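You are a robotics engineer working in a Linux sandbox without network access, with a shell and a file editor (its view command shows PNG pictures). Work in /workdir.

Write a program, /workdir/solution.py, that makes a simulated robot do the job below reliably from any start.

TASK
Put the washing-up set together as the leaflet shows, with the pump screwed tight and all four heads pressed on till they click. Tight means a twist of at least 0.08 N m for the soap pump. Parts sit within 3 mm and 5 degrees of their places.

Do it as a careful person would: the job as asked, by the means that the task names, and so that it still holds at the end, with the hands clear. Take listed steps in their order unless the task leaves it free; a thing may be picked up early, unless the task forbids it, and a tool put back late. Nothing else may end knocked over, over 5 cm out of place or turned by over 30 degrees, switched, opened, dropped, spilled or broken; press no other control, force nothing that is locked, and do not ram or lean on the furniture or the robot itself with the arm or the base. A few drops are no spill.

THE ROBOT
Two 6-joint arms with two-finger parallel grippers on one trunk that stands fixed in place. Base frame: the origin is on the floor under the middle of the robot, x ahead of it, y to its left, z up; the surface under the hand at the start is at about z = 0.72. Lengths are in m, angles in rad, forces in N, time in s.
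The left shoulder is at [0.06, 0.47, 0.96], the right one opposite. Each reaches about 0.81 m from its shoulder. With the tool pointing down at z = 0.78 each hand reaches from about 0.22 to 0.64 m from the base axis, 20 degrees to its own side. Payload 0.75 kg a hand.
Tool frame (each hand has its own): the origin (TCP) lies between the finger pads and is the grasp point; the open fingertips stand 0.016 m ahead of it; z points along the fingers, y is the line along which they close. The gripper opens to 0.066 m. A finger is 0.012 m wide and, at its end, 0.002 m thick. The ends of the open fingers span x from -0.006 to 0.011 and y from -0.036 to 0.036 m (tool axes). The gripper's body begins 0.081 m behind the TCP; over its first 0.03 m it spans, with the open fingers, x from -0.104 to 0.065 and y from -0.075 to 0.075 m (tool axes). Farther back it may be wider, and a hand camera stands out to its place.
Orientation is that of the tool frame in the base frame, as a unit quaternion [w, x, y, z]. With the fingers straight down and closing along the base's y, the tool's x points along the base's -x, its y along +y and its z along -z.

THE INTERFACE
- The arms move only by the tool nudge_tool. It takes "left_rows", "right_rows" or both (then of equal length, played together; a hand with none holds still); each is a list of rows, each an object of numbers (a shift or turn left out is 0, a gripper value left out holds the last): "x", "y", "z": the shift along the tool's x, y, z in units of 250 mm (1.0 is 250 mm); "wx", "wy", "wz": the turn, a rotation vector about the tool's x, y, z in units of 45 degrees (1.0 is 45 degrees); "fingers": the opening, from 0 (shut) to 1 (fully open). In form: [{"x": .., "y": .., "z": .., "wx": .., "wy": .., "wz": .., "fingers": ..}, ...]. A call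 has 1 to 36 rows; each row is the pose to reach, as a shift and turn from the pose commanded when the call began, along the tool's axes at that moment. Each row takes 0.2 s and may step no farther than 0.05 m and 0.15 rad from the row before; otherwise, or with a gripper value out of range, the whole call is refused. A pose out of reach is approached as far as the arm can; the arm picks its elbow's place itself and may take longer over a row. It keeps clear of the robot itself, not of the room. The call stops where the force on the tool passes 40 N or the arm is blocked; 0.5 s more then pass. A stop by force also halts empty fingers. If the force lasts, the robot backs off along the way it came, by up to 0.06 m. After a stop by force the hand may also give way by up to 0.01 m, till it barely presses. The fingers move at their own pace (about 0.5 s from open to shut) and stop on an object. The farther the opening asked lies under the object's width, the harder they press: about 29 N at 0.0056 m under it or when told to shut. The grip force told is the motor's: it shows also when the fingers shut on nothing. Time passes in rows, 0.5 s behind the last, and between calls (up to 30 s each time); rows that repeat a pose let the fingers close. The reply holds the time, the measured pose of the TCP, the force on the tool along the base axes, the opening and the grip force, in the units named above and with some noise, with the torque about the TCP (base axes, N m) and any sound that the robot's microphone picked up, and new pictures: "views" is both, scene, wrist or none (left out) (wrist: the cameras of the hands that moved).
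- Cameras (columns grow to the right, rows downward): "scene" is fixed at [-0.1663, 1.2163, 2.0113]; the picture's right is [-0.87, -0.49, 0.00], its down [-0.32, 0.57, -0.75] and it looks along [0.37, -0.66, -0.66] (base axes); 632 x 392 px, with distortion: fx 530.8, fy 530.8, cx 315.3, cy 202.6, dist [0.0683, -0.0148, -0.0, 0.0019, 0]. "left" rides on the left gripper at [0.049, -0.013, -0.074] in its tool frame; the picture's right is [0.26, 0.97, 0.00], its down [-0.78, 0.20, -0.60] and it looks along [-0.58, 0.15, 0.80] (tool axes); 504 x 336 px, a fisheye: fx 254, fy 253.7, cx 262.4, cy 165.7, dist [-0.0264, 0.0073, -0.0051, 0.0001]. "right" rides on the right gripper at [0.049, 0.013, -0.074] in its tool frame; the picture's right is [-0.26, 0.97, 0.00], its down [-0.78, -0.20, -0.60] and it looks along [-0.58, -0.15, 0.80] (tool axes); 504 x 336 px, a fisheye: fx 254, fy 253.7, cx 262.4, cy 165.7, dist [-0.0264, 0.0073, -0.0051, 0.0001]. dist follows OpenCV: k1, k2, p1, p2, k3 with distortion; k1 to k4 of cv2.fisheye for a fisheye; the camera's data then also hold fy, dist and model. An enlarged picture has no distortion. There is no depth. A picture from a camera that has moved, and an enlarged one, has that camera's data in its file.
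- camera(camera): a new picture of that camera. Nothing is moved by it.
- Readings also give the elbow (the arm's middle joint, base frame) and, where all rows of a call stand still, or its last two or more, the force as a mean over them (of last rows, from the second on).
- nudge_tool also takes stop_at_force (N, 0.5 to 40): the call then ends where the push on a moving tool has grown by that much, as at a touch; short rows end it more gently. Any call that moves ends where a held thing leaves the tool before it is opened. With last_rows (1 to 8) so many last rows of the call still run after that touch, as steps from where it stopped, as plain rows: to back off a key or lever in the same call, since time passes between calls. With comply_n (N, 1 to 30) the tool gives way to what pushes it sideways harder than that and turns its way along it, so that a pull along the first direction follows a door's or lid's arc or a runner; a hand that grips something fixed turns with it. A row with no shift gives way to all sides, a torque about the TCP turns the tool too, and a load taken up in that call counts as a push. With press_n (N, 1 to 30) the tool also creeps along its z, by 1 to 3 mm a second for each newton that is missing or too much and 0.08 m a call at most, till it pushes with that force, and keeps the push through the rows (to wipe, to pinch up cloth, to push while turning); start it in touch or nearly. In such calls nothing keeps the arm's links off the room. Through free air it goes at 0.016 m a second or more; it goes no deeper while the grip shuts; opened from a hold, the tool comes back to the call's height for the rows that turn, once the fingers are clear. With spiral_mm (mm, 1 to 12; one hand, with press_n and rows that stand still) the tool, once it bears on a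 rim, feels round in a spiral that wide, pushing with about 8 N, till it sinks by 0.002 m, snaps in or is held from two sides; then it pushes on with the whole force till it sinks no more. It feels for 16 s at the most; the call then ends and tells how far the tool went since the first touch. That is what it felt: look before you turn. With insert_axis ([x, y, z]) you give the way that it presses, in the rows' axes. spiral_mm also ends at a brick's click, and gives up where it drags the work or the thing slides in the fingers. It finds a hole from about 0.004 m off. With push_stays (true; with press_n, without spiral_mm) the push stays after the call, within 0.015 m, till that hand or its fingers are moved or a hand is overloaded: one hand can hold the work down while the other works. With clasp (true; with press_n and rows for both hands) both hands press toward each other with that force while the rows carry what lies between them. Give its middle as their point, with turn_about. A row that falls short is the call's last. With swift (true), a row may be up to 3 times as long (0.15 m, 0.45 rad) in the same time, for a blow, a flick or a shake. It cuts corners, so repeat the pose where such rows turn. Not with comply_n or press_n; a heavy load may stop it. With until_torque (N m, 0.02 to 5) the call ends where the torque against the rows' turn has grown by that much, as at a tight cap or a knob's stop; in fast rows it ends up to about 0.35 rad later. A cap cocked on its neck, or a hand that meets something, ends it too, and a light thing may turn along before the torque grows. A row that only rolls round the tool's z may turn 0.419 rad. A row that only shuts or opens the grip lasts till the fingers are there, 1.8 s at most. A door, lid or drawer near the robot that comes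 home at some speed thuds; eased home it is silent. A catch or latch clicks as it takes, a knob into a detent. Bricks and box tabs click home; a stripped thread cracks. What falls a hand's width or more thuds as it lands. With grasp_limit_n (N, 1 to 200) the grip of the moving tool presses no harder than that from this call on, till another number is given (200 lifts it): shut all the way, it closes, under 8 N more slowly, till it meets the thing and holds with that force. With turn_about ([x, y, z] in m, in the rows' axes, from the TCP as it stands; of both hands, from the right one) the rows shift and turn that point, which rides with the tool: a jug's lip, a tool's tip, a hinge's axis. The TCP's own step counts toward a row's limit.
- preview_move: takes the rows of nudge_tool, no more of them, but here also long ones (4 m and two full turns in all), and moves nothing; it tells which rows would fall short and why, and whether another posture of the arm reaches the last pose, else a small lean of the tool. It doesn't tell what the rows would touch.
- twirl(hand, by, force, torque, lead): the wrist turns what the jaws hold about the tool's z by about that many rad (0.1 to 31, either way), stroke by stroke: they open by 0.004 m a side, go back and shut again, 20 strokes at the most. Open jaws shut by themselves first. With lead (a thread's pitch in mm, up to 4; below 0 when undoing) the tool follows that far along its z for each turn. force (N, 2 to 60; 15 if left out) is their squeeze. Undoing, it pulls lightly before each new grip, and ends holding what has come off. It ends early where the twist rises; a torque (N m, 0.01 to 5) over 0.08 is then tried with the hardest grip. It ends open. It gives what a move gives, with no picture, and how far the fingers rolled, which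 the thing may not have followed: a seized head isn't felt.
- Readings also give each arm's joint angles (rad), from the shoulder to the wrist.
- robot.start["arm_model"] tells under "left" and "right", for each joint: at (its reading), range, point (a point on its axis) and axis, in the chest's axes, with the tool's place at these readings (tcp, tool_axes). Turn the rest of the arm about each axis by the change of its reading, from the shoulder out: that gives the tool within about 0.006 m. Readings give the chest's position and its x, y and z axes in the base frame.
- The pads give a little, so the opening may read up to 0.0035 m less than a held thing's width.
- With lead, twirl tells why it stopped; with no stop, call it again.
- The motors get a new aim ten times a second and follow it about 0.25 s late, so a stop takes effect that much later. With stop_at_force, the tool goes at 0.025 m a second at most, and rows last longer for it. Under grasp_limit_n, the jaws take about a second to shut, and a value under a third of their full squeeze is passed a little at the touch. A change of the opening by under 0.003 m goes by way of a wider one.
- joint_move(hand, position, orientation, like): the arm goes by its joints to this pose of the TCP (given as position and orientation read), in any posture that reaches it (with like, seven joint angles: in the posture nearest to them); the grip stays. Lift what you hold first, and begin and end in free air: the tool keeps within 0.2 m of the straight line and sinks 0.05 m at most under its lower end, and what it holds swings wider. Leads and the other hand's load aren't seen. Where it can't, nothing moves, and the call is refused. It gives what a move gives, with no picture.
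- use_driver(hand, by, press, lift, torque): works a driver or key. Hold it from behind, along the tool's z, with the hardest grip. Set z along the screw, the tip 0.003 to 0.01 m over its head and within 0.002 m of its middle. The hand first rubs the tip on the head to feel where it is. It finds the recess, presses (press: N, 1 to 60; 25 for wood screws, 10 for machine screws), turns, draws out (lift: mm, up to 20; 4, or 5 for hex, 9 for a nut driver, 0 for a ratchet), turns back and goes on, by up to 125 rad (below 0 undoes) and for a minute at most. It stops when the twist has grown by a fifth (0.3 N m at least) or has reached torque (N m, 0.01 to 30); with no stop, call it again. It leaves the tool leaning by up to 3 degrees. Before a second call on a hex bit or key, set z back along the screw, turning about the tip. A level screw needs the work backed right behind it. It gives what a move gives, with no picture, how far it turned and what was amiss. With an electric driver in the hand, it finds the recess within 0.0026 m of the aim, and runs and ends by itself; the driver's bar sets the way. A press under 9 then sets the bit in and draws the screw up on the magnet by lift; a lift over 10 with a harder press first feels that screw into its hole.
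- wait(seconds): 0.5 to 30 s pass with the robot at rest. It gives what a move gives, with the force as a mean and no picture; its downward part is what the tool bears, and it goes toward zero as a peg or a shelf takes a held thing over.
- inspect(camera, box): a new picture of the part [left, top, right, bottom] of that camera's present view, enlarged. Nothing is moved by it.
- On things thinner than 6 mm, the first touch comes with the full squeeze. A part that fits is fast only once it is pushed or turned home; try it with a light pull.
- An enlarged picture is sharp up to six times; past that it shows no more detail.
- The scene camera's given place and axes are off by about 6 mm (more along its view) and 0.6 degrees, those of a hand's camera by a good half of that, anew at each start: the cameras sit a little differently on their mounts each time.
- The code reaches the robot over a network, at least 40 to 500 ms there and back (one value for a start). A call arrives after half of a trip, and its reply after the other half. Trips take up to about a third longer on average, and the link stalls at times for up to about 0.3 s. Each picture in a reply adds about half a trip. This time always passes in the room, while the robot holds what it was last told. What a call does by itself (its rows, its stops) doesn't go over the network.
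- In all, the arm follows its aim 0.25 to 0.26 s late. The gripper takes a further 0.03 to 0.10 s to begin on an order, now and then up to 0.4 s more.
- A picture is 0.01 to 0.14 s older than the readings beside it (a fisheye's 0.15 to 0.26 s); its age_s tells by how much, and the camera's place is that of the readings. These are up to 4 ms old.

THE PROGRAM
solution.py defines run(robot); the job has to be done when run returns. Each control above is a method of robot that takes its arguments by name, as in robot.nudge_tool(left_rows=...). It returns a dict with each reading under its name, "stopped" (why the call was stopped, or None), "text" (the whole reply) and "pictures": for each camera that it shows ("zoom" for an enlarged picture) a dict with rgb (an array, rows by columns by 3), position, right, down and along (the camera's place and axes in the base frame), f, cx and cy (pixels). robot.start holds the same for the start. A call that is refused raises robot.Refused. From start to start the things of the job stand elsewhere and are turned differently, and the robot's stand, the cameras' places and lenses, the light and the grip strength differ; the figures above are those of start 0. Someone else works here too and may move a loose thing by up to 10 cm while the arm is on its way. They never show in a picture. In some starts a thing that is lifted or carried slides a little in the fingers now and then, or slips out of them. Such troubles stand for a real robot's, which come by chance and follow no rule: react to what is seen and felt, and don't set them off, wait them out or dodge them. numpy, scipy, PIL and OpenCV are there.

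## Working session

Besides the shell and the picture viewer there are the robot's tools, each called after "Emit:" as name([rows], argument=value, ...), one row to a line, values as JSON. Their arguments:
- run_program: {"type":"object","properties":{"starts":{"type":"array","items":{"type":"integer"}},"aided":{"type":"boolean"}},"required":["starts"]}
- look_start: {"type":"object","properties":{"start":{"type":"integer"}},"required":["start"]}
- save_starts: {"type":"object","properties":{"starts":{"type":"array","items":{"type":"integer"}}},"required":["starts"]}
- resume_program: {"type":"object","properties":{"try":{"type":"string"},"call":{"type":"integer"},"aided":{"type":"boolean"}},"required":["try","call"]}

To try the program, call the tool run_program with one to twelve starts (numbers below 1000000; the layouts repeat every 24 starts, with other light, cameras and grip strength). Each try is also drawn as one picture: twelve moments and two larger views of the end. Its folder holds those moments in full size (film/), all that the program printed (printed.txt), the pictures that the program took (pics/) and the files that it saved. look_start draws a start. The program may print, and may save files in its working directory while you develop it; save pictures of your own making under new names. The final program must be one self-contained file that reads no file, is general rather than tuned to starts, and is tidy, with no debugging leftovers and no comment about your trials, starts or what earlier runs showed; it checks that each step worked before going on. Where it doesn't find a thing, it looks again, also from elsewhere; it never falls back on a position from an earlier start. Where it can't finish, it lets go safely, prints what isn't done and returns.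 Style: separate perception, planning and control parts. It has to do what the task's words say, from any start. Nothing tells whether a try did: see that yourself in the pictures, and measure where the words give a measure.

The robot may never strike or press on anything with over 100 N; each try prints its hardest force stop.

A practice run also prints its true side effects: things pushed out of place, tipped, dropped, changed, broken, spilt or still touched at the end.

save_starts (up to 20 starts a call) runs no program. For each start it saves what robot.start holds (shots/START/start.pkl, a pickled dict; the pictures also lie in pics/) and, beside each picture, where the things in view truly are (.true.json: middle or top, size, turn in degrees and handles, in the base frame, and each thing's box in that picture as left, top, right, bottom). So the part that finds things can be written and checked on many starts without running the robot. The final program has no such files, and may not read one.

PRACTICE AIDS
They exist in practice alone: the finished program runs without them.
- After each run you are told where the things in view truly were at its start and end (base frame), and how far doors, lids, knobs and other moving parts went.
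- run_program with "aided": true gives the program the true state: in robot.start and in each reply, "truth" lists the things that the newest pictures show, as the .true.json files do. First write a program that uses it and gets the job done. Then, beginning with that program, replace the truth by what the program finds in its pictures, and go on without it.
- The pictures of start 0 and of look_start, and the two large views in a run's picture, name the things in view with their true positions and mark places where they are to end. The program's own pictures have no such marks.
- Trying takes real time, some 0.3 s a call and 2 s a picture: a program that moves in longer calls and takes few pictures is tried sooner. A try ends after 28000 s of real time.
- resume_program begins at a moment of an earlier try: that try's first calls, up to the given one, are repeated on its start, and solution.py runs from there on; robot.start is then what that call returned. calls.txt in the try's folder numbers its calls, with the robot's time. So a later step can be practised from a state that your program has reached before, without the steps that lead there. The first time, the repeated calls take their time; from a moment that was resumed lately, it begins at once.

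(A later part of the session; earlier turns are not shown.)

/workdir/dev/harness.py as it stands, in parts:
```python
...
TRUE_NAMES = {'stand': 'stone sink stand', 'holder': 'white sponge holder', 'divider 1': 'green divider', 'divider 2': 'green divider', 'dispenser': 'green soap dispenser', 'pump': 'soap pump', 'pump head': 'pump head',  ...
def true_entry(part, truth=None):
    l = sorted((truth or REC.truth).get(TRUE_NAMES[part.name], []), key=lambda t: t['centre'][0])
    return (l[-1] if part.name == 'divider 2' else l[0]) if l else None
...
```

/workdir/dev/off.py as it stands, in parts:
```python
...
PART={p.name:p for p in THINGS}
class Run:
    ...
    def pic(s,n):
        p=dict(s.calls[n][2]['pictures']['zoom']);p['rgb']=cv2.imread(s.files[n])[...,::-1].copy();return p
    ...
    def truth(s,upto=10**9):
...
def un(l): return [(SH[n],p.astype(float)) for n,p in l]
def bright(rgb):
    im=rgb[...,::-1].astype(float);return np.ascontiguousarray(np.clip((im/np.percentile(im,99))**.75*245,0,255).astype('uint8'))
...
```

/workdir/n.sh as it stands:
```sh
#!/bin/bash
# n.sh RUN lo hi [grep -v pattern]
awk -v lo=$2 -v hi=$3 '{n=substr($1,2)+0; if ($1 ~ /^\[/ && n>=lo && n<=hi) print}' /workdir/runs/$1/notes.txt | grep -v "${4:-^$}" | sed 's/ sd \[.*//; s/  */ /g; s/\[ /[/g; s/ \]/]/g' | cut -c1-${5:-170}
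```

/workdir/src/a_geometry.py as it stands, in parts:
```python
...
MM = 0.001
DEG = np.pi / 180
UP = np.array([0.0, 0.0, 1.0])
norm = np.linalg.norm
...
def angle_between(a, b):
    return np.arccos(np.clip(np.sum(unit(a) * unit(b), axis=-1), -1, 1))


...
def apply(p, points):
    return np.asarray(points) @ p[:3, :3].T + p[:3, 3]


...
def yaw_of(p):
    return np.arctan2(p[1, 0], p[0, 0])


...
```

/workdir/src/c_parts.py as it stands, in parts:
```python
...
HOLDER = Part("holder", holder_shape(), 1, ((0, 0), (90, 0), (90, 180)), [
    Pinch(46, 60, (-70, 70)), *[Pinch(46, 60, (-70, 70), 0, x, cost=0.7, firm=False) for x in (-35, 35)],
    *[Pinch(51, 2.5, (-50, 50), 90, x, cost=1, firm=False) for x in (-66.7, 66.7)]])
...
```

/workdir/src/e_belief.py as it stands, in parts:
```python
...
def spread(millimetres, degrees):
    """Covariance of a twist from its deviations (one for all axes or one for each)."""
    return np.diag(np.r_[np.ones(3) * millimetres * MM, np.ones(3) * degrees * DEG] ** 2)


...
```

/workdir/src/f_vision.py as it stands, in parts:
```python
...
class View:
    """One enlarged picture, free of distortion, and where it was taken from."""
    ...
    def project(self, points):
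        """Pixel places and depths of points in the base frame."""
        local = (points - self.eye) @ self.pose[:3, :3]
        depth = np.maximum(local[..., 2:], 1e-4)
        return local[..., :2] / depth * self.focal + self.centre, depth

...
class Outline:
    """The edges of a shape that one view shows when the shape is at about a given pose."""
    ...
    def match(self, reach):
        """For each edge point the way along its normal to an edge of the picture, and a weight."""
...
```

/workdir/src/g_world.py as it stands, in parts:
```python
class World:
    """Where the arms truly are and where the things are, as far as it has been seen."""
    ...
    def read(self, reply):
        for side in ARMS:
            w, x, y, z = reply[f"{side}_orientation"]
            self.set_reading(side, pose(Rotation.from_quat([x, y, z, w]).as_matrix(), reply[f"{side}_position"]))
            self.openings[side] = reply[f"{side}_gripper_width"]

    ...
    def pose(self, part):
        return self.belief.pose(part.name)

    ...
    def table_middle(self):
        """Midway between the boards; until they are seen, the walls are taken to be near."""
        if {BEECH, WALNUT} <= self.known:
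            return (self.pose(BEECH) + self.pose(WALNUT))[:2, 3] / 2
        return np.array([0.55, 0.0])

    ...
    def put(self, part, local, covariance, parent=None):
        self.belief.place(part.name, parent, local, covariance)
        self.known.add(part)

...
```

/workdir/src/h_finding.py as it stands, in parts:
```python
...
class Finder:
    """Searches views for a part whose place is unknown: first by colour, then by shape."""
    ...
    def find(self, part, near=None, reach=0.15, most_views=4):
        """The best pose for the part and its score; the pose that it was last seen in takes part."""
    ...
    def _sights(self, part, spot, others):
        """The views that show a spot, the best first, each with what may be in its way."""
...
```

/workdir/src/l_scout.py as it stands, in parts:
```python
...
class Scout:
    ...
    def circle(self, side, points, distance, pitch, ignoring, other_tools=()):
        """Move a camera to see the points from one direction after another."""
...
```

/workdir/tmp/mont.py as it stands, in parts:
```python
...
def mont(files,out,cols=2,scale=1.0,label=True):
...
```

```bash
cd /workdir && cat src/c_parts.py; cat dev/harness.py; cat dev/q2.py
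```

```text
TABLE = 0.72
BOARD_THICKNESS = 9 * MM
SOCKETS = {"teal": (-65, 45), "orange": (0, 45), "purple": (65, 45)}
SLOTS = (-11, 28)
COLLAR_EDGE = 76 * MM                           # from the end of the pump's tube
TABLE_BACK, TABLE_HALF_WIDTH = 0.33, 0.6        # from midway between the boards, as is the leaflet
LEAFLET_FOOT, LEAFLET_HALF_WIDTH, LEAFLET_SLOPE = 0.132, 0.215, 1.6
BASE_FRONT, BASE_TOP = 0.19, 0.835              # the robot's own base
LOOKS = {                                       # warmth, tint, brightness, roughness: means and deviations
    "table": ((0.24, -0.07, 0.1, -4.7), (0.13, 0.03, 0.18, 0.6)),
    "beech": ((0.31, -0.01, 0.0, -4.4), (0.17, 0.04, 0.33, 0.8)),
    "walnut": ((0.19, 0.04, 0.0, -4.3), (0.18, 0.03, 0.20, 0.6)),
    "stone": ((-0.14, -0.04, 0.0, -4.2), (0.08, 0.03, 0.36, 0.8)),
    "white": ((0.02, -0.04, 0.1, -4.0), (0.11, 0.04, 0.32, 0.8)),
    "black": ((0.04, -0.03, -0.7, -3.1), (0.18, 0.04, 0.45, 0.7)),
    "chrome": ((0.07, -0.03, 0.0, -2.9), (0.13, 0.035, 0.40, 0.6)),
    "tube": ((-0.06, -0.03, 0.5, -3.6), (0.08, 0.03, 0.28, 1.0)),
    "bristle": ((0.13, -0.06, -0.1, -2.7), (0.13, 0.045, 0.37, 0.35)),
    "wood": ((0.63, -0.09, 0.0, -3.3), (0.12, 0.04, 0.40, 0.8)),
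    "blue": ((-0.56, -0.23, 0.0, -3.9), (0.14, 0.05, 0.40, 0.8)),
    "green": ((0.03, -0.55, -0.3, -3.5), (0.12, 0.15, 0.35, 0.8)),
    "mint": ((-0.03, -0.25, 0.1, -4.0), (0.16, 0.06, 0.40, 0.9)),
    "pink": ((0.13, 0.38, 0.1, -4.0), (0.14, 0.06, 0.40, 0.8)),
    "yellow": ((0.61, -0.33, 0.2, -3.8), (0.15, 0.05, 0.40, 0.8)),
    "teal": ((-0.26, -0.48, -0.1, -3.1), (0.17, 0.15, 0.40, 0.7)),
    "orange": ((0.88, 0.00, -0.1, -3.0), (0.26, 0.08, 0.40, 0.7)),
    "purple": ((-0.10, 0.39, -0.1, -3.1), (0.14, 0.15, 0.40, 0.7)),
}
GROUND = {"table": 4, "beech": 1, "walnut": 1}


def rounded_box(colour, half_x, half_y, radius, height, fillet):
    insets = [(fillet * (1 - np.cos(a)), fillet * (1 - np.sin(a))) for a in np.linspace(0, np.pi / 2, 4)]
    insets += [(height - z, d) for z, d in reversed(insets)]
    return [colour] + [ring(z, half_x - d, half_y - d, radius - d + 0.01, steps=3) for z, d in insets]


def stand_shape():
    slab = ["stone", ring(2.5, 100, 70, 14.3), ring(20, 99.9, 69.9, 14.3),
            ring(20, 68.85, 30.9, 0.01, (0, -27)), ring(11.9, 68.85, 30.9, 0.01, (0, -27))]
    return Shape(slab, *[turned("stone", (13.45, 20), (13.55, 55.3), (10.8, 55.3), (10.4, 20), centre=at)
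                         for at in SOCKETS.values()])


def holder_shape():
    box = ["white"] + [ring(z, 68 - d, 30 - d, 4 - d, steps=4)
                       for z, d in ((0, 0), (61.6, 0), (61.6, 2.5), (3.8, 2.5))]
    ribs = [block("white", *sorted((x + a * 2, x + a * 3.6)), *sorted((b * 27.5, b * 25.3)), 3.8, 61)
            for x in SLOTS for a in (-1, 1) for b in (-1, 1)]
    return Shape(box, *ribs)


def divider_shape():
    half = [(26.4, 0), (26.4, 59), (12.8, 59), (11, 78)]
    outline = half + [(-x, z) for x, z in reversed(half)]
    return Shape(["green"] + [np.array([(x, y, z) for x, z in outline]) * MM for y in (1.5, -1.5)])


def dispenser_shape():
    neck = [ring(z, r, steps=3) for r, z in ((11.9, 88), (11.9, 101), (8.2, 101), (8.2, 70))]
    return Shape(rounded_box("mint", 24, 24, 8.7, 88, 2.8) + neck)


def pump_shape():
    return Shape(turned("tube", (3, 0), (3, 89), "chrome", (12.9, 89), (12.9, 76), (15.3, 76),
                        (15.3, 92.2), (14.2, 93.3), (3.4, 93.3), (3.4, 115)))


def pump_head_shape():
    return Shape(turned("black", (10.1, 0), (10.1, 11), (11, 12), (11, 19), (10, 20)),
                 block("black", -3.7, 3.7, -31.8, -10.3, 14, 20), spacing=1 * MM)


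def handle_shape(colour):
    return Shape(turned("wood", (9, 0), (9, 78), colour, (9, 100), (4.9, 100), (4.9, 110), (3.9, 111)))


def head_shape(colour, *top):
    return Shape(turned(colour, (5.2, 12), (5.2, 1.5), (7, 0), (12, 0), (12, 20), *top))


def board_shape(colour, *fittings):
    return Shape([colour, ring(0, 140, 130, 15), ring(9, 140, 130, 15)], *fittings, spacing=4 * MM)


@dataclass
class Pinch:
    """A place to pinch a part at; measures in mm and degrees."""
    height: float
    width: float
    angles: tuple                   # from where the fingers may come: 0 is from the top, 180 from below
    turn: float = 0                 # of the closing line, from the part's y
    x: float = 0
    y: float = 0
    cost: float = 0
    firm: bool = True               # good enough for fitting the part


@dataclass(eq=False)
class Part:
    """A thing on the table. Its frame has the origin under its foot and z upward."""
    name: str
    shape: Shape
    fold: int                       # it looks the same this often in a turn about z; 0 if round
    rests: tuple = ((0, 0),)        # the (tilt, spin) in degrees that it can lie in
    pinches: tuple = ()
    reversible: bool = False        # it looks the same upside down

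    @cached_property
    def symmetries(self):
        turns = rot_z(np.linspace(0, 2 * np.pi, self.fold or 24, endpoint=False))
        return pose(np.concatenate([turns, turns @ rot_x(np.pi)]) if self.reversible else turns,
                    self.shape.middle * UP) @ shift(z=-self.shape.middle[2])

    @cached_property
    def cloud(self):
        return self.shape.scatter(int(self.shape.areas.sum() / (1.4 * MM) ** 2))[0]

    @property
    def spots(self):
        return self.shape.spots

    @cached_property
    def telling_colours(self):
        return set(self.shape.colours) - {"wood", "tube"}

    @cached_property
    def mark(self):
        """The middle of what has a telling colour."""
        points, _, colours = self.spots
        return points[np.isin(colours, list(self.telling_colours))].mean(axis=0)

    def nearest_like(self, goal, at):
        """Of the poses that look the same as the goal, the one that is least turned from this one."""
        if not self.fold:
            return pose(rot_between(at[:3, 2], goal[:3, 2]) @ at[:3, :3], goal[:3, 3])
        return max(goal @ self.symmetries, key=lambda like: np.sum(like[:3, :3] * at[:3, :3]))

    def resting(self, rest, yaw, spot, floor=TABLE):
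        """The pose in which it lies on the floor with its mark over the spot."""
        rotation = rot_z(yaw) @ rot_x(rest[0] * DEG) @ rot_z(rest[1] * DEG)
        place = np.r_[spot[:2] - (rotation @ self.mark)[:2], floor - (self.shape.corners @ rotation[2]).min()]
        return pose(rotation, place)


def sponge_block(colour):
    pinches = [Pinch(z, width, angles, turn, cost=cost) for width, turn in ((46, 0), (29, 90))
               for z, angles, cost in ((72, (0, 130), 0), (55, (0, 180), 0.1))]
    return Part(f"{colour} block", Shape(rounded_box(colour, 14.5, 23, 4, 85, 4)), 2,
                ((0, 0), (90, 90), (90, 0)), pinches, reversible=True)


STAND = Part("stand", stand_shape(), 1, pinches=[Pinch(38, 27, (0, 60), turn, y=45) for turn in range(0, 360, 15)])
HOLDER = Part("holder", holder_shape(), 1, ((0, 0), (90, 0), (90, 180)), [
    Pinch(46, 60, (-70, 70)), *[Pinch(46, 60, (-70, 70), 0, x, cost=0.7, firm=False) for x in (-35, 35)],
    *[Pinch(51, 2.5, (-50, 50), 90, x, cost=1, firm=False) for x in (-66.7, 66.7)]])
DIVIDERS = [Part(f"divider {n}", divider_shape(), 2, ((0, 0), (90, 0)), [
    Pinch(67, 3, (0, 90)), Pinch(45, 3, (0, 180), cost=0.3), Pinch(25, 3, (60, 180), cost=0.3)]) for n in (1, 2)]
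DISPENSER = Part("dispenser", dispenser_shape(), 4, ((0, 0), (90, 0)), [
    Pinch(73, 48, (0, 110)), Pinch(45, 48, (0, 180), cost=0.1), Pinch(28, 48, (50, 180), cost=0.2)])
PUMP = Part("pump", pump_shape(), 0, ((90, 0), (80, 0)), [
    Pinch(85, 31, (0, 150)), Pinch(62, 6, (80, 150), cost=0.3, firm=False), Pinch(104, 7, (0, 100), cost=0.6, firm=False)])
PUMP_HEAD = Part("pump head", pump_head_shape(), 1, ((0, 0), (30, 0), (180, 0), (90, 77), (90, -77)), [
    Pinch(12, 21.5, (-180, 170), 90), Pinch(16, 43, (-180, 170), y=-10.4, cost=1, firm=False),
    *[Pinch(12, 21.5, (-180, 170), 90 + skew, cost=abs(skew) / 60, firm=False) for skew in (-35, -20, 20, 35)]])
BLOCKS = {colour: sponge_block(colour) for colour in ("blue", "pink")}
HANDLES = {colour: Part(f"{colour} handle", handle_shape(colour), 0, ((0, 0), (90, 0)), [
    Pinch(86, 18, (0, 120)), Pinch(55, 18, (0, 180), cost=0.2)]) for colour in SOCKETS}
COLLAR = Pinch(10, 24, (90, 180), cost=0.2)
HEADS = {
    "teal": Part("teal head", head_shape("teal", (2, 20), (2, 25), "bristle", (17.6, 25), (17.6, 67), (2.2, 67),
                                         "teal", (2.2, 70)),
                 0, ((0, 0), (90, 0), (180, 0)), [Pinch(38, 36, (0, 180)), Pinch(54, 36, (0, 180), cost=0.2), COLLAR]),
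    "orange": Part("orange head", head_shape("orange", (20, 25), (20, 31), "bristle", (23, 51)),
                   0, ((0, 0), (180, 0), (85, 0)), [Pinch(30, 42, (0, 180)), COLLAR]),
    "purple": Part("purple head", head_shape("purple", "yellow", (14, 20), (19, 24), (19, 58), (17.9, 62),
                                             (15, 64.9), (11, 66)),
                   0, ((0, 0), (90, 0), (180, 0)), [Pinch(36, 38, (0, 180)), Pinch(50, 38, (0, 180), cost=0.2), COLLAR]),
}
BEECH = Part("beech board", board_shape(
    "beech", *[block("beech", x + a, x + a + 6, -120, -20, 9, 20.5) for x in (-105, -45) for a in (-8.1, 2.1)],
    turned("beech", (10.9, 9), (10.9, 59), (3.7, 59), (3.7, 9), centre=(100, -95))), 1)
WALNUT = Part("walnut board", board_shape(
    "walnut", *[turned("walnut", (14.8, 9), (14.8, 34), (10.6, 34), (10.6, 9), centre=(95, y)) for y in (-80, 0, 80)]), 1)
LOOSE = [DISPENSER, *BLOCKS.values(), *DIVIDERS, HOLDER, HANDLES["teal"], HANDLES["purple"], HEADS["purple"],
         HANDLES["orange"], HEADS["teal"], HEADS["orange"], PUMP_HEAD, PUMP]       # the easiest to tell apart first
THINGS = [STAND, WALNUT, BEECH, *LOOSE]
THICKNESSES = {BEECH: BOARD_THICKNESS, WALNUT: BOARD_THICKNESS, STAND: 20 * MM}


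@dataclass(eq=False)
class Seat:
    """Where a part belongs on another; measures in mm and degrees."""
    part: Part
    on: Part
    place: tuple
    ledges: tuple                   # the heights over its place at which it can catch on the way down
    play: float                     # how far off it may come in
    turn: float = 0
    joint: str = "loose"            # or "click" or "screw"
    proud: float = 0                # how far over its place it rests till it is pressed or screwed home

    @property
    def hover(self):
        return (self.ledges[0] + 20) * MM

    @property
    def roomy(self):
        """Whether the part can stand in its seat and yet be too far from its place."""
        return self.joint == "loose" and self.play > 2


LEAFLET = [
    Seat(HOLDER, STAND, (0, -27, 12), (8,), 0.9),
    *[Seat(divider, HOLDER, (x, 0, 3.8), (58,), 0.5, 90) for divider, x in zip(DIVIDERS, SLOTS)],
    Seat(DISPENSER, HOLDER, (-39, 0, 3.8), (78, 58), 2.5),
    Seat(PUMP, DISPENSER, (0, 0, 13.6), (87,), 2.5, joint="screw", proud=9),
    Seat(PUMP_HEAD, PUMP, (0, 0, 105), (10,), 0.8, joint="click", proud=5),
    Seat(BLOCKS["blue"], HOLDER, (47.5, 0, 3.8), (78, 58), 2.5),
    Seat(BLOCKS["pink"], HOLDER, (8.5, 0, 3.8), (88, 78, 58), 2.5),
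    *[Seat(HANDLES[colour], STAND, (*at, 20), (35,), 1.5) for colour, at in SOCKETS.items()],
    *[Seat(HEADS[colour], HANDLES[colour], (0, 0, 100), (11,), 1.5, joint="click", proud=5) for colour in SOCKETS]]


# ---------------------------------------------------------------- dev harness
import pickle, time, traceback, copy
cv2.setNumThreads(1)
np.set_printoptions(precision=2, suppress=True, linewidth=200)
LOG = []; NOTES = []; T0 = time.time()
def note(*a):
    NOTES.append(f"[{REC.n if 'REC' in globals() else 0}] " + ' '.join(str(np.round(x, 2)) if isinstance(x, (float, np.floating, np.ndarray)) else str(x) for x in a))
def tw(t): return np.r_[t[:3] / MM, t[3:] / DEG]
class Recorder:
    def __init__(s, robot):
        s.robot = robot; s.start = robot.start; s.Refused = robot.Refused; s.n = 0; s.truth = {}; s.spent = 0
        s.keep('start', {}, robot.start)
    def keep(s, name, kw, r):
        r2 = dict(r); r2['pictures'] = {k: {a: b for a, b in p.items() if a != 'rgb'} for k, p in (r.get('pictures') or {}).items()}
        LOG.append(('call', s.n, name, kw, r2))
        seen = {}
        for t in r.get('truth') or []: seen.setdefault(t['name'], []).append(t)
        for k, v in seen.items():
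            if len(v) >= len(s.truth.get(k, [])): s.truth[k] = v
        extra = [l for l in r.get('text', '').split('\n') if l and not l.startswith(('stops so', 'hardest press', 'left_', 'right_', 'time_s', 'chest', 'left joints', 'right joints'))]
        if name not in ('inspect', 'start') and (extra or r.get('stopped')): note('TEXT', name, r.get('stopped'), extra)
    def __getattr__(s, name):
        def call(**kw):
            t = time.time(); r = getattr(s.robot, name)(**kw); s.spent += time.time() - t
            s.n += 1; s.keep(name, kw, r); return r
        return call
SHAPE_NAMES = {id(p.shape): p.name for p in THINGS}
SHAPE_NAMES.update({id(FINGERS[1]): 'f+', id(FINGERS[-1]): 'f-', id(OPEN_FINGERTIPS): 'tips', **{id(a.body): s for s, a in ARMS.items()}})
def named(l): return [(SHAPE_NAMES[id(s)], p.astype(np.float32)) for s, p in l]
_follow = Eyes.follow
def follow(self, view, name, shape, blockers, *a, **k):
    b = self.world.belief
    e = dict(n=REC.n, name=name, shape=SHAPE_NAMES[id(shape)], cam=view.pose, guess=b.pose(name), cov=b.doubt(name, 'picture'), hands=named(view.hands), blockers=named(blockers), side=b.nodes['picture'].parent.split()[0])
    fit = _follow(self, view, name, shape, blockers, *a, **k)
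    e.update(pose=fit.pose, q=fit.quality, after=b.pose(name), cam2=view.pose, joints=dict(self.world.joints), info=fit.information, twist=fit.twist); LOG.append(('fit', e))
    note('  see', e['side'][0], name, 'q', fit.quality, 'sur', fit.surprise, 'd', tw(twist_between(e['guess'], fit.pose)), 'sd', tw(np.sqrt(np.diag(e['cov']))).round(1))
    return fit
Eyes.follow = follow
TRUE_NAMES = {'stand': 'stone sink stand', 'holder': 'white sponge holder', 'divider 1': 'green divider', 'divider 2': 'green divider', 'dispenser': 'green soap dispenser', 'pump': 'soap pump', 'pump head': 'pump head', 'blue block': 'blue scouring block', 'pink block': 'pink sponge block', 'teal head': 'teal bottle brush head', 'orange head': 'orange pot brush head', 'purple head': 'purple sponge head', 'beech board': 'beech drying board', 'walnut board': 'walnut drying board', **{c + ' handle': c + ' tipped brush handle' for c in SOCKETS}}
def true_entry(part, truth=None):
    l = sorted((truth or REC.truth).get(TRUE_NAMES[part.name], []), key=lambda t: t['centre'][0])
    return (l[-1] if part.name == 'divider 2' else l[0]) if l else None
def true_upright(part):
    t = true_entry(part)
    if 'board' in part.name: return shift(*t['centre'][:2], TABLE)
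    P = pose(rot_z(t['yaw'] * DEG), t['centre']) @ shift(*-part.shape.middle)
    if part is STAND: P[2, 3] = TABLE
    return P
def run(robot):
    global REC
    REC = Recorder(robot)
    try: main(REC)
    except Exception: note(traceback.format_exc()); print(traceback.format_exc()[-200:])
    finally:
        pickle.dump(LOG, open('log.pkl', 'wb')); open('notes.txt', 'w').write('\n'.join(NOTES) + '\n')
        print('calls', REC.n, 'real', round(time.time() - T0), 'in calls', round(REC.spent), 'cpu', round(time.process_time()))
# q2.py RUN lo hi name: true pose in the stand's frame, when it changes
import sys, pickle, numpy as np
L = pickle.load(open(f'/workdir/runs/{sys.argv[1]}/log.pkl', 'rb'))
lo, hi = int(sys.argv[2]), int(sys.argv[3]); names = sys.argv[4:]
last = None; T = {}; out = []
for e in L:
    if e[0] == 'call' and e[4].get('truth'):
        for t in e[4]['truth']: T[t['name']] = t
        if not lo <= e[1] <= hi: continue
        S = T['stone sink stand']; a = np.radians(S['yaw']); R = np.array([[np.cos(a), np.sin(a)], [-np.sin(a), np.cos(a)]])
        s = ' '.join("(%.0f %.0f %d y%d t%d)" % (*(R @ np.subtract(t['centre'], S['centre'])[:2] * 1000), t['centre'][2] * 1000, (t.get('yaw', 0) - S['yaw'] + 180) % 360 - 180, t.get('tilt', 0)) for n in names for t in e[4]['truth'] if n in t['name'])
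        if s and s != last: out.append(f"{e[1]}{s}"); last = s
print(' '.join(out))
```

```bash
cd /workdir && cat src/f_vision.py
```

```text
def camera_pose(picture):
    axes = np.array([picture["right"], picture["down"], picture["along"]]).T
    return pose(Rotation.from_matrix(axes).as_matrix(), picture["position"])


def blur(image, sigma):
    return cv2.GaussianBlur(image, (0, 0), sigma)


def sample(image, pixels, shrunk=1):
    """The values at an array of pixel places, in an image shrunk so many times; zero outside it."""
    flat = ((pixels.reshape(-1, pixels.shape[-2], 2) + 0.5) / shrunk - 0.5).astype(np.float32)
    values = cv2.remap(image, np.clip(flat, -2, 9999), None, cv2.INTER_LINEAR)
    return values.reshape(pixels.shape[:-1] + image.shape[2:])


def shrink(image, times):
    return image if times == 1 else cv2.resize(image, None, fx=1 / times, fy=1 / times, interpolation=cv2.INTER_AREA)


class View:
    """One enlarged picture, free of distortion, and where it was taken from."""

    CONTRAST = 0.025
    OPPONENTS = np.array([[1 / 3, 1 / 3, 1 / 3], [1.2, -1.2, 0], [0.5, 0.5, -1]], np.float32)
    HUES = np.array([[0.58, 0.23, -0.81], [0.81, -1.39, 0.58], [1 / 3, 1 / 3, 1 / 3]], np.float32)

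    def __init__(self, picture, at, hands, side=None, joints=None):
        self.rgb, self.focal = np.asarray(picture["rgb"]), picture["f"]
        self.centre = np.array([picture["cx"], picture["cy"]])
        self.size = np.array(self.rgb.shape[1::-1])
        self.pose, self.hands, self.side, self.joints = at, hands, side, joints
        self._maps = {}

    @property
    def eye(self):
        return self.pose[:3, 3]

    def project(self, points):
        """Pixel places and depths of points in the base frame."""
        local = (points - self.eye) @ self.pose[:3, :3]
        depth = np.maximum(local[..., 2:], 1e-4)
        return local[..., :2] / depth * self.focal + self.centre, depth

    def ray(self, pixels):
        slope = (np.asarray(pixels) - self.centre) / self.focal
        return unit(slope @ self.pose[:3, :2].T + self.pose[:3, 2])

    def frames(self, points):
        pixels = self.project(points)[0]
        return np.all((pixels > 3) & (pixels < self.size - 4), axis=-1)

    def shows(self, points, blockers):
        """Which points lie in the picture with neither a hand nor a blocker before them."""
        seen = self.frames(points)
        seen[seen] = in_sight(self.eye, points[seen], self.hands + blockers)
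        return seen

    @cached_property
    def edges(self):
        """Colour gradients in double-angle form, and their energy, relative to the brightness."""
        image = blur(self.rgb.astype(np.float32), 0.9)
        light = blur(image.mean(axis=2), 6) + 0.25 * image.mean() + 1
        channels = cv2.transform(image, self.OPPONENTS)
        gx, gy = (cv2.Sobel(channels, -1, *order, scale=1 / 8) for order in ((1, 0), (0, 1)))
        xx, yy, xy = (np.einsum("ijk,ijk->ij", a, b) / light ** 2 for a, b in ((gx, gx), (gy, gy), (gx, gy)))
        return np.dstack([xx - yy, 2 * xy, xx + yy]).astype(np.float32)

    def edges_at(self, pixels, width):
        """Edge directions smeared over so many pixels; a lone edge peaks near one."""
        shrunk = width / 1.5
        if width not in self._maps:
            directions = shrink(self.edges[..., :2] / (self.edges[..., 2:] + self.CONTRAST ** 2), shrunk)
            self._maps[width] = blur(directions, 1.5) * np.float32(np.hypot(1, shrunk))
        return sample(self._maps[width], pixels, shrunk)

    @cached_property
    def looks(self):
        """Warmth, tint, brightness against the surroundings and roughness, at a third of the size."""
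        logs = np.log(shrink(self.rgb.astype(np.float32), 3) + 4)
        warmth, tint, light = cv2.split(cv2.transform(logs, self.HUES))
        xx, xy, energy = cv2.split(blur(shrink(self.edges, 3), 1))
        return np.dstack([warmth, tint, light - blur(light, 14), np.log(np.maximum(energy - np.hypot(xx, xy), 1e-8)) / 2])

    def _density(self, colour):
        mean, deviation = np.array(LOOKS[colour], np.float32)
        return (1 + np.sum(((self.looks - mean) / deviation) ** 2, axis=2) / 8) ** -6 / deviation.prod()

    def likeness(self, colour):
        """For each pixel the chance that it shows this colour rather than the table or a board."""
        if colour not in self._maps:
            ground = sum(weight * self._density(wood) for wood, weight in GROUND.items() if wood != colour) + 15
            self._maps[colour] = 1 - ground / (ground + self._density(colour))
        return self._maps[colour]

    def uncovered(self, shapes):
        """A map that is one where none of the shapes shows, at a third of the size."""
        mask = np.ones(self.looks.shape[:2], np.float32)
        for shape, at in shapes:
            pixels, depth = self.project(apply(at, shape.corners))
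            pixels = pixels[depth[:, 0] > 10 * MM]
            if len(pixels) > 2:
                cv2.fillConvexPoly(mask, cv2.convexHull((pixels / 3).astype(np.int32)), 0)
        return cv2.erode(mask, np.ones((3, 3)))

    def free_memory(self):
        self._maps.clear()
        vars(self).pop("edges", None)


def in_sight(eye, points, blockers):
    seen = np.ones(len(points), bool)
    for shape, at in blockers:
        back = inverse(at)
        seen[seen] = ~shape.hides(apply(back, eye), apply(back, points[seen]))
    return seen


def colour_agreement(sights, shape, at, shifts=np.zeros((1, 3))):
    """How well the views show a shape's colours at a pose, after each of the shifts."""
    points, normals, colours = (values[::3] for values in shape.spots)
    points, normals = apply(at, points), normals @ at[:3, :3].T
    found = {}
    for view, blockers in sights:
        seen = np.sum(normals * unit(view.eye - points), axis=1) > 0.3
        seen[seen] = view.shows(points[seen], [(shape, at)] + blockers)
        for colour in set(colours[seen]):
            pixels = view.project(points[seen & (colours == colour)] + shifts[:, None])[0]
            found.setdefault(colour, []).append(sample(view.likeness(colour), pixels, 3))
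    found = [np.hstack(values) for values in found.values()]
    weights = np.sqrt([values.shape[1] for values in found])
    logs = sum((w * np.log(values.mean(axis=1) + 0.02) for w, values in zip(weights, found)), np.full(len(shifts), -2.0))
    return np.exp(logs / (weights.sum() + 0.5))


def doubled(normals):
    return np.stack([normals[:, 0] ** 2 - normals[:, 1] ** 2, 2 * normals[:, 0] * normals[:, 1]], axis=1)


class Outline:
    """The edges of a shape that one view shows when the shape is at about a given pose."""

    def __init__(self, view, shape, at, blockers, most=2000):
        self.view = view
        index = shape.edges_facing(apply(inverse(at), view.eye))
        index = index[shape.edge_sharp[index]]
        stride = 1 + len(index) // most
        index = index[::stride]
        self.index = index[view.shows(apply(at, shape.edge_points[index]), [(shape, at)] + blockers)]
        self.points, self.steps = shape.edge_points[self.index], shape.edge_steps[self.index] * stride
        self.put(at)

    def put(self, at):
        """Project the edges at this pose, and work out how their pixels move with it."""
        view, points = self.view, apply(at, self.points)
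        self.pixels, depth = view.project(points)
        along = view.project(points + self.steps @ at[:3, :3].T)[0] - self.pixels
        self.lengths, self.normals = norm(along, axis=1), unit(along)[:, ::-1] * [1, -1]
        slide = (view.focal * view.pose[:3, :2].T
                 - (self.pixels - view.centre)[..., None] * view.pose[:3, 2]) / depth[..., None]
        self.flow = np.concatenate([slide, np.cross((points - at[:3, 3])[:, None], slide)], axis=2)
        self.scale = view.focal / np.median(depth) if len(depth) else 1.0

    def score(self, twists, width, count=120):
        """How well the smeared edges of the picture agree after each of many small twists."""
        share = (np.arange(count) + 0.5) / count * self.lengths.sum()
        some = np.searchsorted(np.cumsum(self.lengths), share)
        pixels = self.pixels[some] + (twists @ self.flow[some].reshape(-1, 6).T).reshape(len(twists), -1, 2)
        found = self.view.edges_at(pixels, width)
        return np.clip(np.einsum("ijk,jk->ij", found, doubled(self.normals[some])), -0.2, 1).mean(axis=1)

    def match(self, reach):
        """For each edge point the way along its normal to an edge of the picture, and a weight."""
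        reach = int(max(reach, 0.8 * MM * self.scale))
        offsets = np.arange(-reach - 1, reach + 2.0)
        found = sample(self.view.edges, self.pixels[:, None] + self.normals[:, None] * offsets[:, None])
        strength = np.sqrt(np.maximum(np.einsum("ijk,ik->ij", found[..., :2], doubled(self.normals)), 0))
        before, here, after = strength[:, :-2], strength[:, 1:-1], strength[:, 2:]
        peak = (here > before) & (here >= after)
        way = offsets[1:-1] + np.where(peak, (before - after) / np.minimum(2 * (before - 2 * here + after), -1e-9), 0)
        weight = peak * here ** 2 / (here ** 2 + View.CONTRAST ** 2) * np.exp(-2 * (way / reach) ** 2)
        best = np.arange(len(way)), weight.argmax(axis=1)
        return way[best], weight[best]


@dataclass
class Fit:
    pose: np.ndarray
    quality: float = 0.0                # the share of the expected edges that the pictures show
    twist: np.ndarray = None            # from the guess to where the pictures alone put it
    information: np.ndarray = None
    surprise: float = 0.0               # squared distance from the guess, in deviations


class Matcher:
    """Fits a shape to one or more views, starting from a guess with a covariance."""

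    INDEPENDENT = 14        # an outline counts as no more than this many measurements

    def __init__(self, views, shape, guess, covariance, blockers=()):
        self.views, self.shape, self.blockers = views, shape, list(blockers)
        self.guess, self.covariance = guess, covariance + spread(0.02, 0.01)
        self.stiffness = np.linalg.inv(self.covariance)
        self.random = np.random.default_rng(0)

    def outlines(self, at):
        found = (Outline(view, self.shape, at, self.blockers) for view in self.views)
        return [outline for outline in found if outline.lengths.sum() > 25]

    def fit(self):
        outlines = self.outlines(self.guess)
        if not outlines:
            return Fit(self.guess)
        fits = [self.refine(moved(self.guess, twist)) for twist in self._search(outlines)]
        return max(fits, key=lambda fit: fit.quality - 0.003 * fit.surprise)

    def _draw(self, covariance, count):
        return self.random.standard_normal((count, 6)) @ np.linalg.cholesky(covariance).T

    def _search(self, outlines):
        """A few distinct promising twists, from a swarm that narrows as the edges sharpen."""
        flow = np.concatenate([outline.flow for outline in outlines]).reshape(-1, 6)
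        metric = flow.T @ flow / len(flow)
        unsure = np.sqrt(np.trace(metric @ self.covariance))
        swarm = np.vstack([np.zeros(6), self._draw(2 * self.covariance, 800)])
        for width in [w for w in (12, 6, 6, 3) if w < unsure / 1.5] + [3, 1.5, 1.5]:
            score = np.mean([outline.score(swarm, width) for outline in outlines], axis=0)
            score -= 0.003 * np.sum(swarm @ self.stiffness * swarm, axis=1)
            leaders = self._distinct(swarm[np.argsort(-score)[:200]], metric, width, 12)
            step = np.linalg.inv(3 * self.stiffness + metric / (0.6 * width) ** 2)
            swarm = np.repeat(leaders, 50, axis=0)
            swarm = np.vstack([leaders, swarm + self._draw(step, len(swarm))])
        return self._distinct(np.vstack([leaders[:1], np.zeros(6), leaders]), metric, 3, 3)

    @staticmethod
    def _distinct(twists, metric, apart, count):
        chosen = []
        while len(twists) and len(chosen) < count:
            chosen.append(twists[0])
            away = twists - twists[0]
            twists = twists[np.sum(away @ metric * away, axis=1) > apart ** 2]
        return np.array(chosen)

    def refine(self, at):
        for reaches in ((7, 5, 5), (4, 3, 3)):
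            outlines = self.outlines(at)
            if not outlines:
                return Fit(self.guess)
            for reach in reaches:
                information, pull, quality = self._equations(outlines, at, reach)
                away = twist_between(self.guess, at)
                at = moved(at, np.linalg.solve(information + self.stiffness, pull - self.stiffness @ away))
        twist = away + np.linalg.solve(information + 1e-4 * self.stiffness, pull)
        away = twist_between(self.guess, at)
        return Fit(at, quality, twist, self._tempered(information, at), away @ self.stiffness @ away)

    def _equations(self, outlines, at, reach):
        information, pull, found, expected = np.zeros((6, 6)), np.zeros(6), 0.0, 0.0
        for outline in outlines:
            outline.put(at)
            way, weight = outline.match(reach)
            weight, length = weight * outline.lengths, outline.lengths.sum()
            found, expected = found + weight.sum(), expected + length
            variance = 0.4 ** 2 + (0.15 * MM * outline.scale) ** 2
            weight *= min(1 / 20, self.INDEPENDENT / length) / variance
            rows = np.einsum("ij,ijk->ik", outline.normals, outline.flow)
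            information += rows.T @ (rows * weight[:, None])
            pull += rows.T @ (weight * way)
        return information, pull, found / expected

    def _tempered(self, information, at):
        """Apparent size tells little about distance, as the model's size is a little off."""
        sight = apply(at, self.shape.middle) - self.views[0].eye
        along = np.r_[sight * 0.3 * MM / self.shape.radius, np.zeros(3)]
        return np.linalg.solve(np.eye(6) + information @ np.outer(along, along), information)
```

```bash
cd /workdir && cat dev/d3.py | head -60; echo ----; cat dev/d1.py | head -60; ls runs | tail -20; df -h /workdir | tail -1
```

```text
exec(open('/workdir/dev/d1.py').read().split("if __name__")[0])
L=pickle.load(open('/workdir/tmp/labels.pkl','rb'))
def zoomed(v,p,r,items,size=380,B=()):
    im,M=crop(v,p,r,size);im=bright(im)
    for sh,P in items:
        o=Outline(v,sh,P,list(B))
        for u in o.pixels@M[:,:2].T+M[:,2]: cv2.circle(im,tuple((u*16).astype(int)),12,(255,0,0),-1,cv2.LINE_AA,4)
    return im
if __name__=='__main__':
  ims=[]
  for name in ['013_start3','013_start10']:
    V,d=load(name);P=L[name]
    for part,loc,r,n in (('beech board',(-.08,-.07,.02),.075,2),('beech board',(.097,-.1,.03),.05,1),('walnut board',(.095,0,.03),.06,1)):
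        p=apply(P[part],loc)
        for v in seeing(V,p,n): ims.append(zoomed(v,p,r,[(SH[part],P[part])]))
  mont(ims,'/workdir/tmp/a.png',4)
----
exec(open('/workdir/dev/off.py').read())
D=pickle.load(open('/workdir/tmp/surveys.pkl','rb'))
def load(name,raw=False):
    R=Run(name);d=D[name];V=[]
    for n,p,s,h,r in d['views']:
        v=View(R.pic(n),p,un(h));v.side=s;v.n=n
        if raw: v.pose=r;v.hands=[(a,r@inverse(p)@b) for a,b in v.hands]
        V.append(v)
    return V,d
def crop(v,p,r=.06,size=160,im=None):
    u,d=v.project(p);h=r*v.focal/d[0];s=size/2/h
    M=np.array([[s,0,size/2-s*u[0]],[0,s,size/2-s*u[1]]])
    return cv2.warpAffine(v.rgb if im is None else im,M,(size,size),flags=cv2.INTER_CUBIC),M
def seeing(V,p,n=4):
    W=[v for v in V if v.shows(p+np.array([[0,0,0],[.02,0,0],[-.02,0,0],[0,.02,0],[0,-.02,0]]),[]).sum()>=4]
    return sorted(W,key=lambda v:norm(v.eye-p))[:n]
if __name__=='__main__':
    ims=[]
    for name in D:
        V,d=load(name)
        for part in [PART[a] for a in sys.argv[1:]]:
            t=true_entry(part,d['truth']);p=np.array(t['centre']);W=seeing(V,p,9)
            for k in range(3):
                im=bright(crop(W[k],p,.07,130)[0]) if k<len(W) else np.zeros((130,130,3),np.uint8)
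                if k==0: cv2.putText(im,f"{name[9:]} t{t['tilt']} n{len(W)}",(2,12),0,.45,(0,0,255),1)
                ims.append(im)
    mont(ims,'/workdir/tmp/a.png',3*len(sys.argv[1:]))
019_start2
019_start3
019_start4
020_start0
020_start2
020_start3
020_start4
021_start0
022_start0
023_start0
024_start0
025_start0
026_start0
027_start0
028_start1
028_start13
028_start17
028_start3
028_start7
028_start9
/dev/vda        252G  3.5G   78G   5% /
```

```bash
cd /workdir && for s in 9 13; do echo "== $s"; ./n.sh 028_start$s 0 2000 "see\|line\|lower\|grip\|swing\|view\|ROUTE" 140 | grep -i "holder\|TROUBLE\|TEXT" | head -24; done
```

```text
== 9
[65] FIND holder 22 0.47 [200 298 749] tilt 89 yaw 90 true-err [-587. 50. -8.] tilt 6 yaw -18.0
[204] STATE holder cpu 68 real 361
[208] FIND holder 2 0.29 [150 253 770] tilt 108 yaw -90 true-err [-578. 5. 2.] tilt 6 yaw -18.0
[213] TEXT nudge_tool None ["left hand out of reach, approached as far as the arm can: row 15 (row 15: the arm would meet the robot's body; 
[213] TROUBLE a move ended early: out of reach
[223] TEXT nudge_tool None ["left hand out of reach, approached as far as the arm can: row 10 (row 10: the arm would meet the robot's body; 
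[223] TROUBLE a move ended early: out of reach
[233] TEXT nudge_tool None ["left hand out of reach, approached as far as the arm can: row 10 (row 10: the arm would meet the robot's body; 
[233] TROUBLE a move ended early: out of reach
[243] TEXT nudge_tool None ["left hand out of reach, approached as far as the arm can: row 10 (row 10: the arm would meet the robot's body; 
[243] TROUBLE a move ended early: out of reach
[253] TEXT nudge_tool None ["left hand out of reach, approached as far as the arm can: row 9 (row 9: the arm would meet the robot's body; sh
[253] TROUBLE a move ended early: out of reach
[263] TEXT nudge_tool None ["left hand out of reach, approached as far as the arm can: row 11 (row 11: the arm would meet the robot's body; 
[263] TROUBLE a move ended early: out of reach
[273] TEXT nudge_tool None ["left hand out of reach, approached as far as the arm can: row 10 (row 10: the arm would meet the robot's body; 
[273] TROUBLE a move ended early: out of reach
== 13
[65] FIND holder 22 0.52 [677 378 764] tilt 104 yaw 89 true-err [2. 7. -1.] tilt 14 yaw -91.0
[156] TEXT nudge_tool None ["right hand out of reach, approached as far as the arm can: row 3 (row 3: the arm would meet the robot's body; s
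[156] TROUBLE a move ended early: out of reach
[163] STATE holder cpu 70 real 326
[167] FIND holder 2 0.5 [677 375 763] tilt 105 yaw 89 true-err [3. 3. -2.] tilt 14 yaw -91.0
[167] PLAN holder exact none
[167] PLAN holder aside none
[167] PLAN holder aside none
[176] FIND holder 2 0.51 [678 376 763] tilt 105 yaw 89 true-err [4. 4. -2.] tilt 14 yaw -91.0
[176] PLAN holder exact none
[176] PLAN holder aside none
[176] PLAN holder aside none
[185] FIND holder 2 0.51 [678 376 763] tilt 105 yaw 89 true-err [3. 4. -2.] tilt 14 yaw -91.0
[185] PLAN holder exact none
[185] PLAN holder aside none
[185] PLAN holder aside none
[194] FIND holder 2 0.51 [678 376 763] tilt 105 yaw 89 true-err [3. 4. -2.] tilt 14 yaw -91.0
[194] PLAN holder exact none
[194] PLAN holder aside none
[194] PLAN holder aside none
[203] FIND holder 2 0.5 [678 375 763] tilt 105 yaw 89 true-err [3. 4. -2.] tilt 14 yaw -91.0
[203] PLAN holder exact none
[203] PLAN holder aside none
[203] PLAN holder aside none
```

```bash
cd /workdir && cat > dev/f1.py <<'EOF'
exec(open('/workdir/dev/off.py').read())
def finds(R): return [e for e in R.L if e[0]=='find']
def rebuild(R,e):
    _,n,name,res,views,shapes=e
    start=copy.deepcopy(R.calls[0][2]);w=World(start)
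    for k,p in shapes: w.put(PART[k],p.astype(float),spread(1,1))
    V=[]
    for k,p,h in views:
        v=View(R.pic(k),p,un(h));v.n=k;V.append(v)
    return w,V,PART[name]
def refind(R,e):
    w,V,part=rebuild(R,e);F=Finder(w,V)
    if len(V)<=2 and part in w.known: return F.find(part,apply(w.pose(part),part.mark),40*MM),F
    return F.find(part),F
def tdesc(R,n,part,P):
    l=R.truth(n+3).get(TRUE_NAMES[part.name])
    if not l or P is None: return 'none'
    c=apply(P,part.shape.corners);c=(c.min(0)+c.max(0))/2;t=min(l,key=lambda t:norm(c-t['centre']))
    return f"err {((c-t['centre'])/MM).round()} tilt {angle_between(P[:3,2],UP)/DEG:.0f}/{t.get('tilt')} yaw {yaw_of(P)/DEG:.0f}/{t.get('yaw')}"
def crop(v,p,r=.06,size=160):
    u,d=v.project(p);h=r*v.focal/d[0];s=size/2/h
    M=np.array([[s,0,size/2-s*u[0]],[0,s,size/2-s*u[1]]])
    return cv2.warpAffine(v.rgb,M,(size,size),flags=cv2.INTER_CUBIC),M
def zoomed(v,p,r,items,size=380,B=()):
    im,M=crop(v,p,r,size);im=bright(im)
    for sh,P in items:
        o=Outline(v,sh,P,list(B))
        if not len(o.index): continue
        w=o.match(3)[1]
        for u,ww in zip(o.pixels@M[:,:2].T+M[:,2],w): cv2.circle(im,tuple((u*16).astype(int)),12,(255,0,0) if ww>.3 else (0,0,255),-1,cv2.LINE_AA,4)
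    return im
EOF
cat > tmp/t.py <<'EOF'
exec(open('/workdir/dev/f1.py').read())
ims=[]
for name in ('028_start13','028_start17','028_start9'):
    R=Run(name)
    es=[e for e in finds(R) if e[2]=='holder'][:2]
    for e in es:
        (P,s),F=refind(R,e);print(name,e[1],round(s,2),tdesc(R,e[1],HOLDER,P))
    if name[-1]!='9':
        for v in F.views: ims.append(zoomed(v,apply(P,HOLDER.shape.middle),.1,[(HOLDER.shape,P)]))
    else:
        w,V,_=rebuild(R,es[0]);t=np.array(true_entry(HOLDER,R.truth())['centre']);print(t,w.table_middle())
        S=Finder(w,V)._sights(HOLDER,t,[])
        for v,_ in S[:2]: ims.append(zoomed(v,t,.1,[]))
mont(ims,'/workdir/tmp/a.png',3)
EOF
python tmp/t.py
```

```text
028_start13 65 0.52 err [ 2.  7. -1.] tilt 104/14 yaw 89/-91.0
028_start13 167 0.5 err [ 3.  3. -2.] tilt 105/14 yaw 89/-91.0
028_start17 65 0.47 err [ 1. -6.  1.] tilt 89/0 yaw -71/110.0
028_start17 74 0.41 err [ 1. -5.  0.] tilt 91/0 yaw 110/110.0
028_start9 65 0.47 err [-587.   50.   -8.] tilt 89/6 yaw 90/-18.0
028_start9 208 0.29 err [-578.    5.    2.] tilt 108/6 yaw -90/-18.0
[0.76 0.25 0.76] [ 0.6  -0.06]
```

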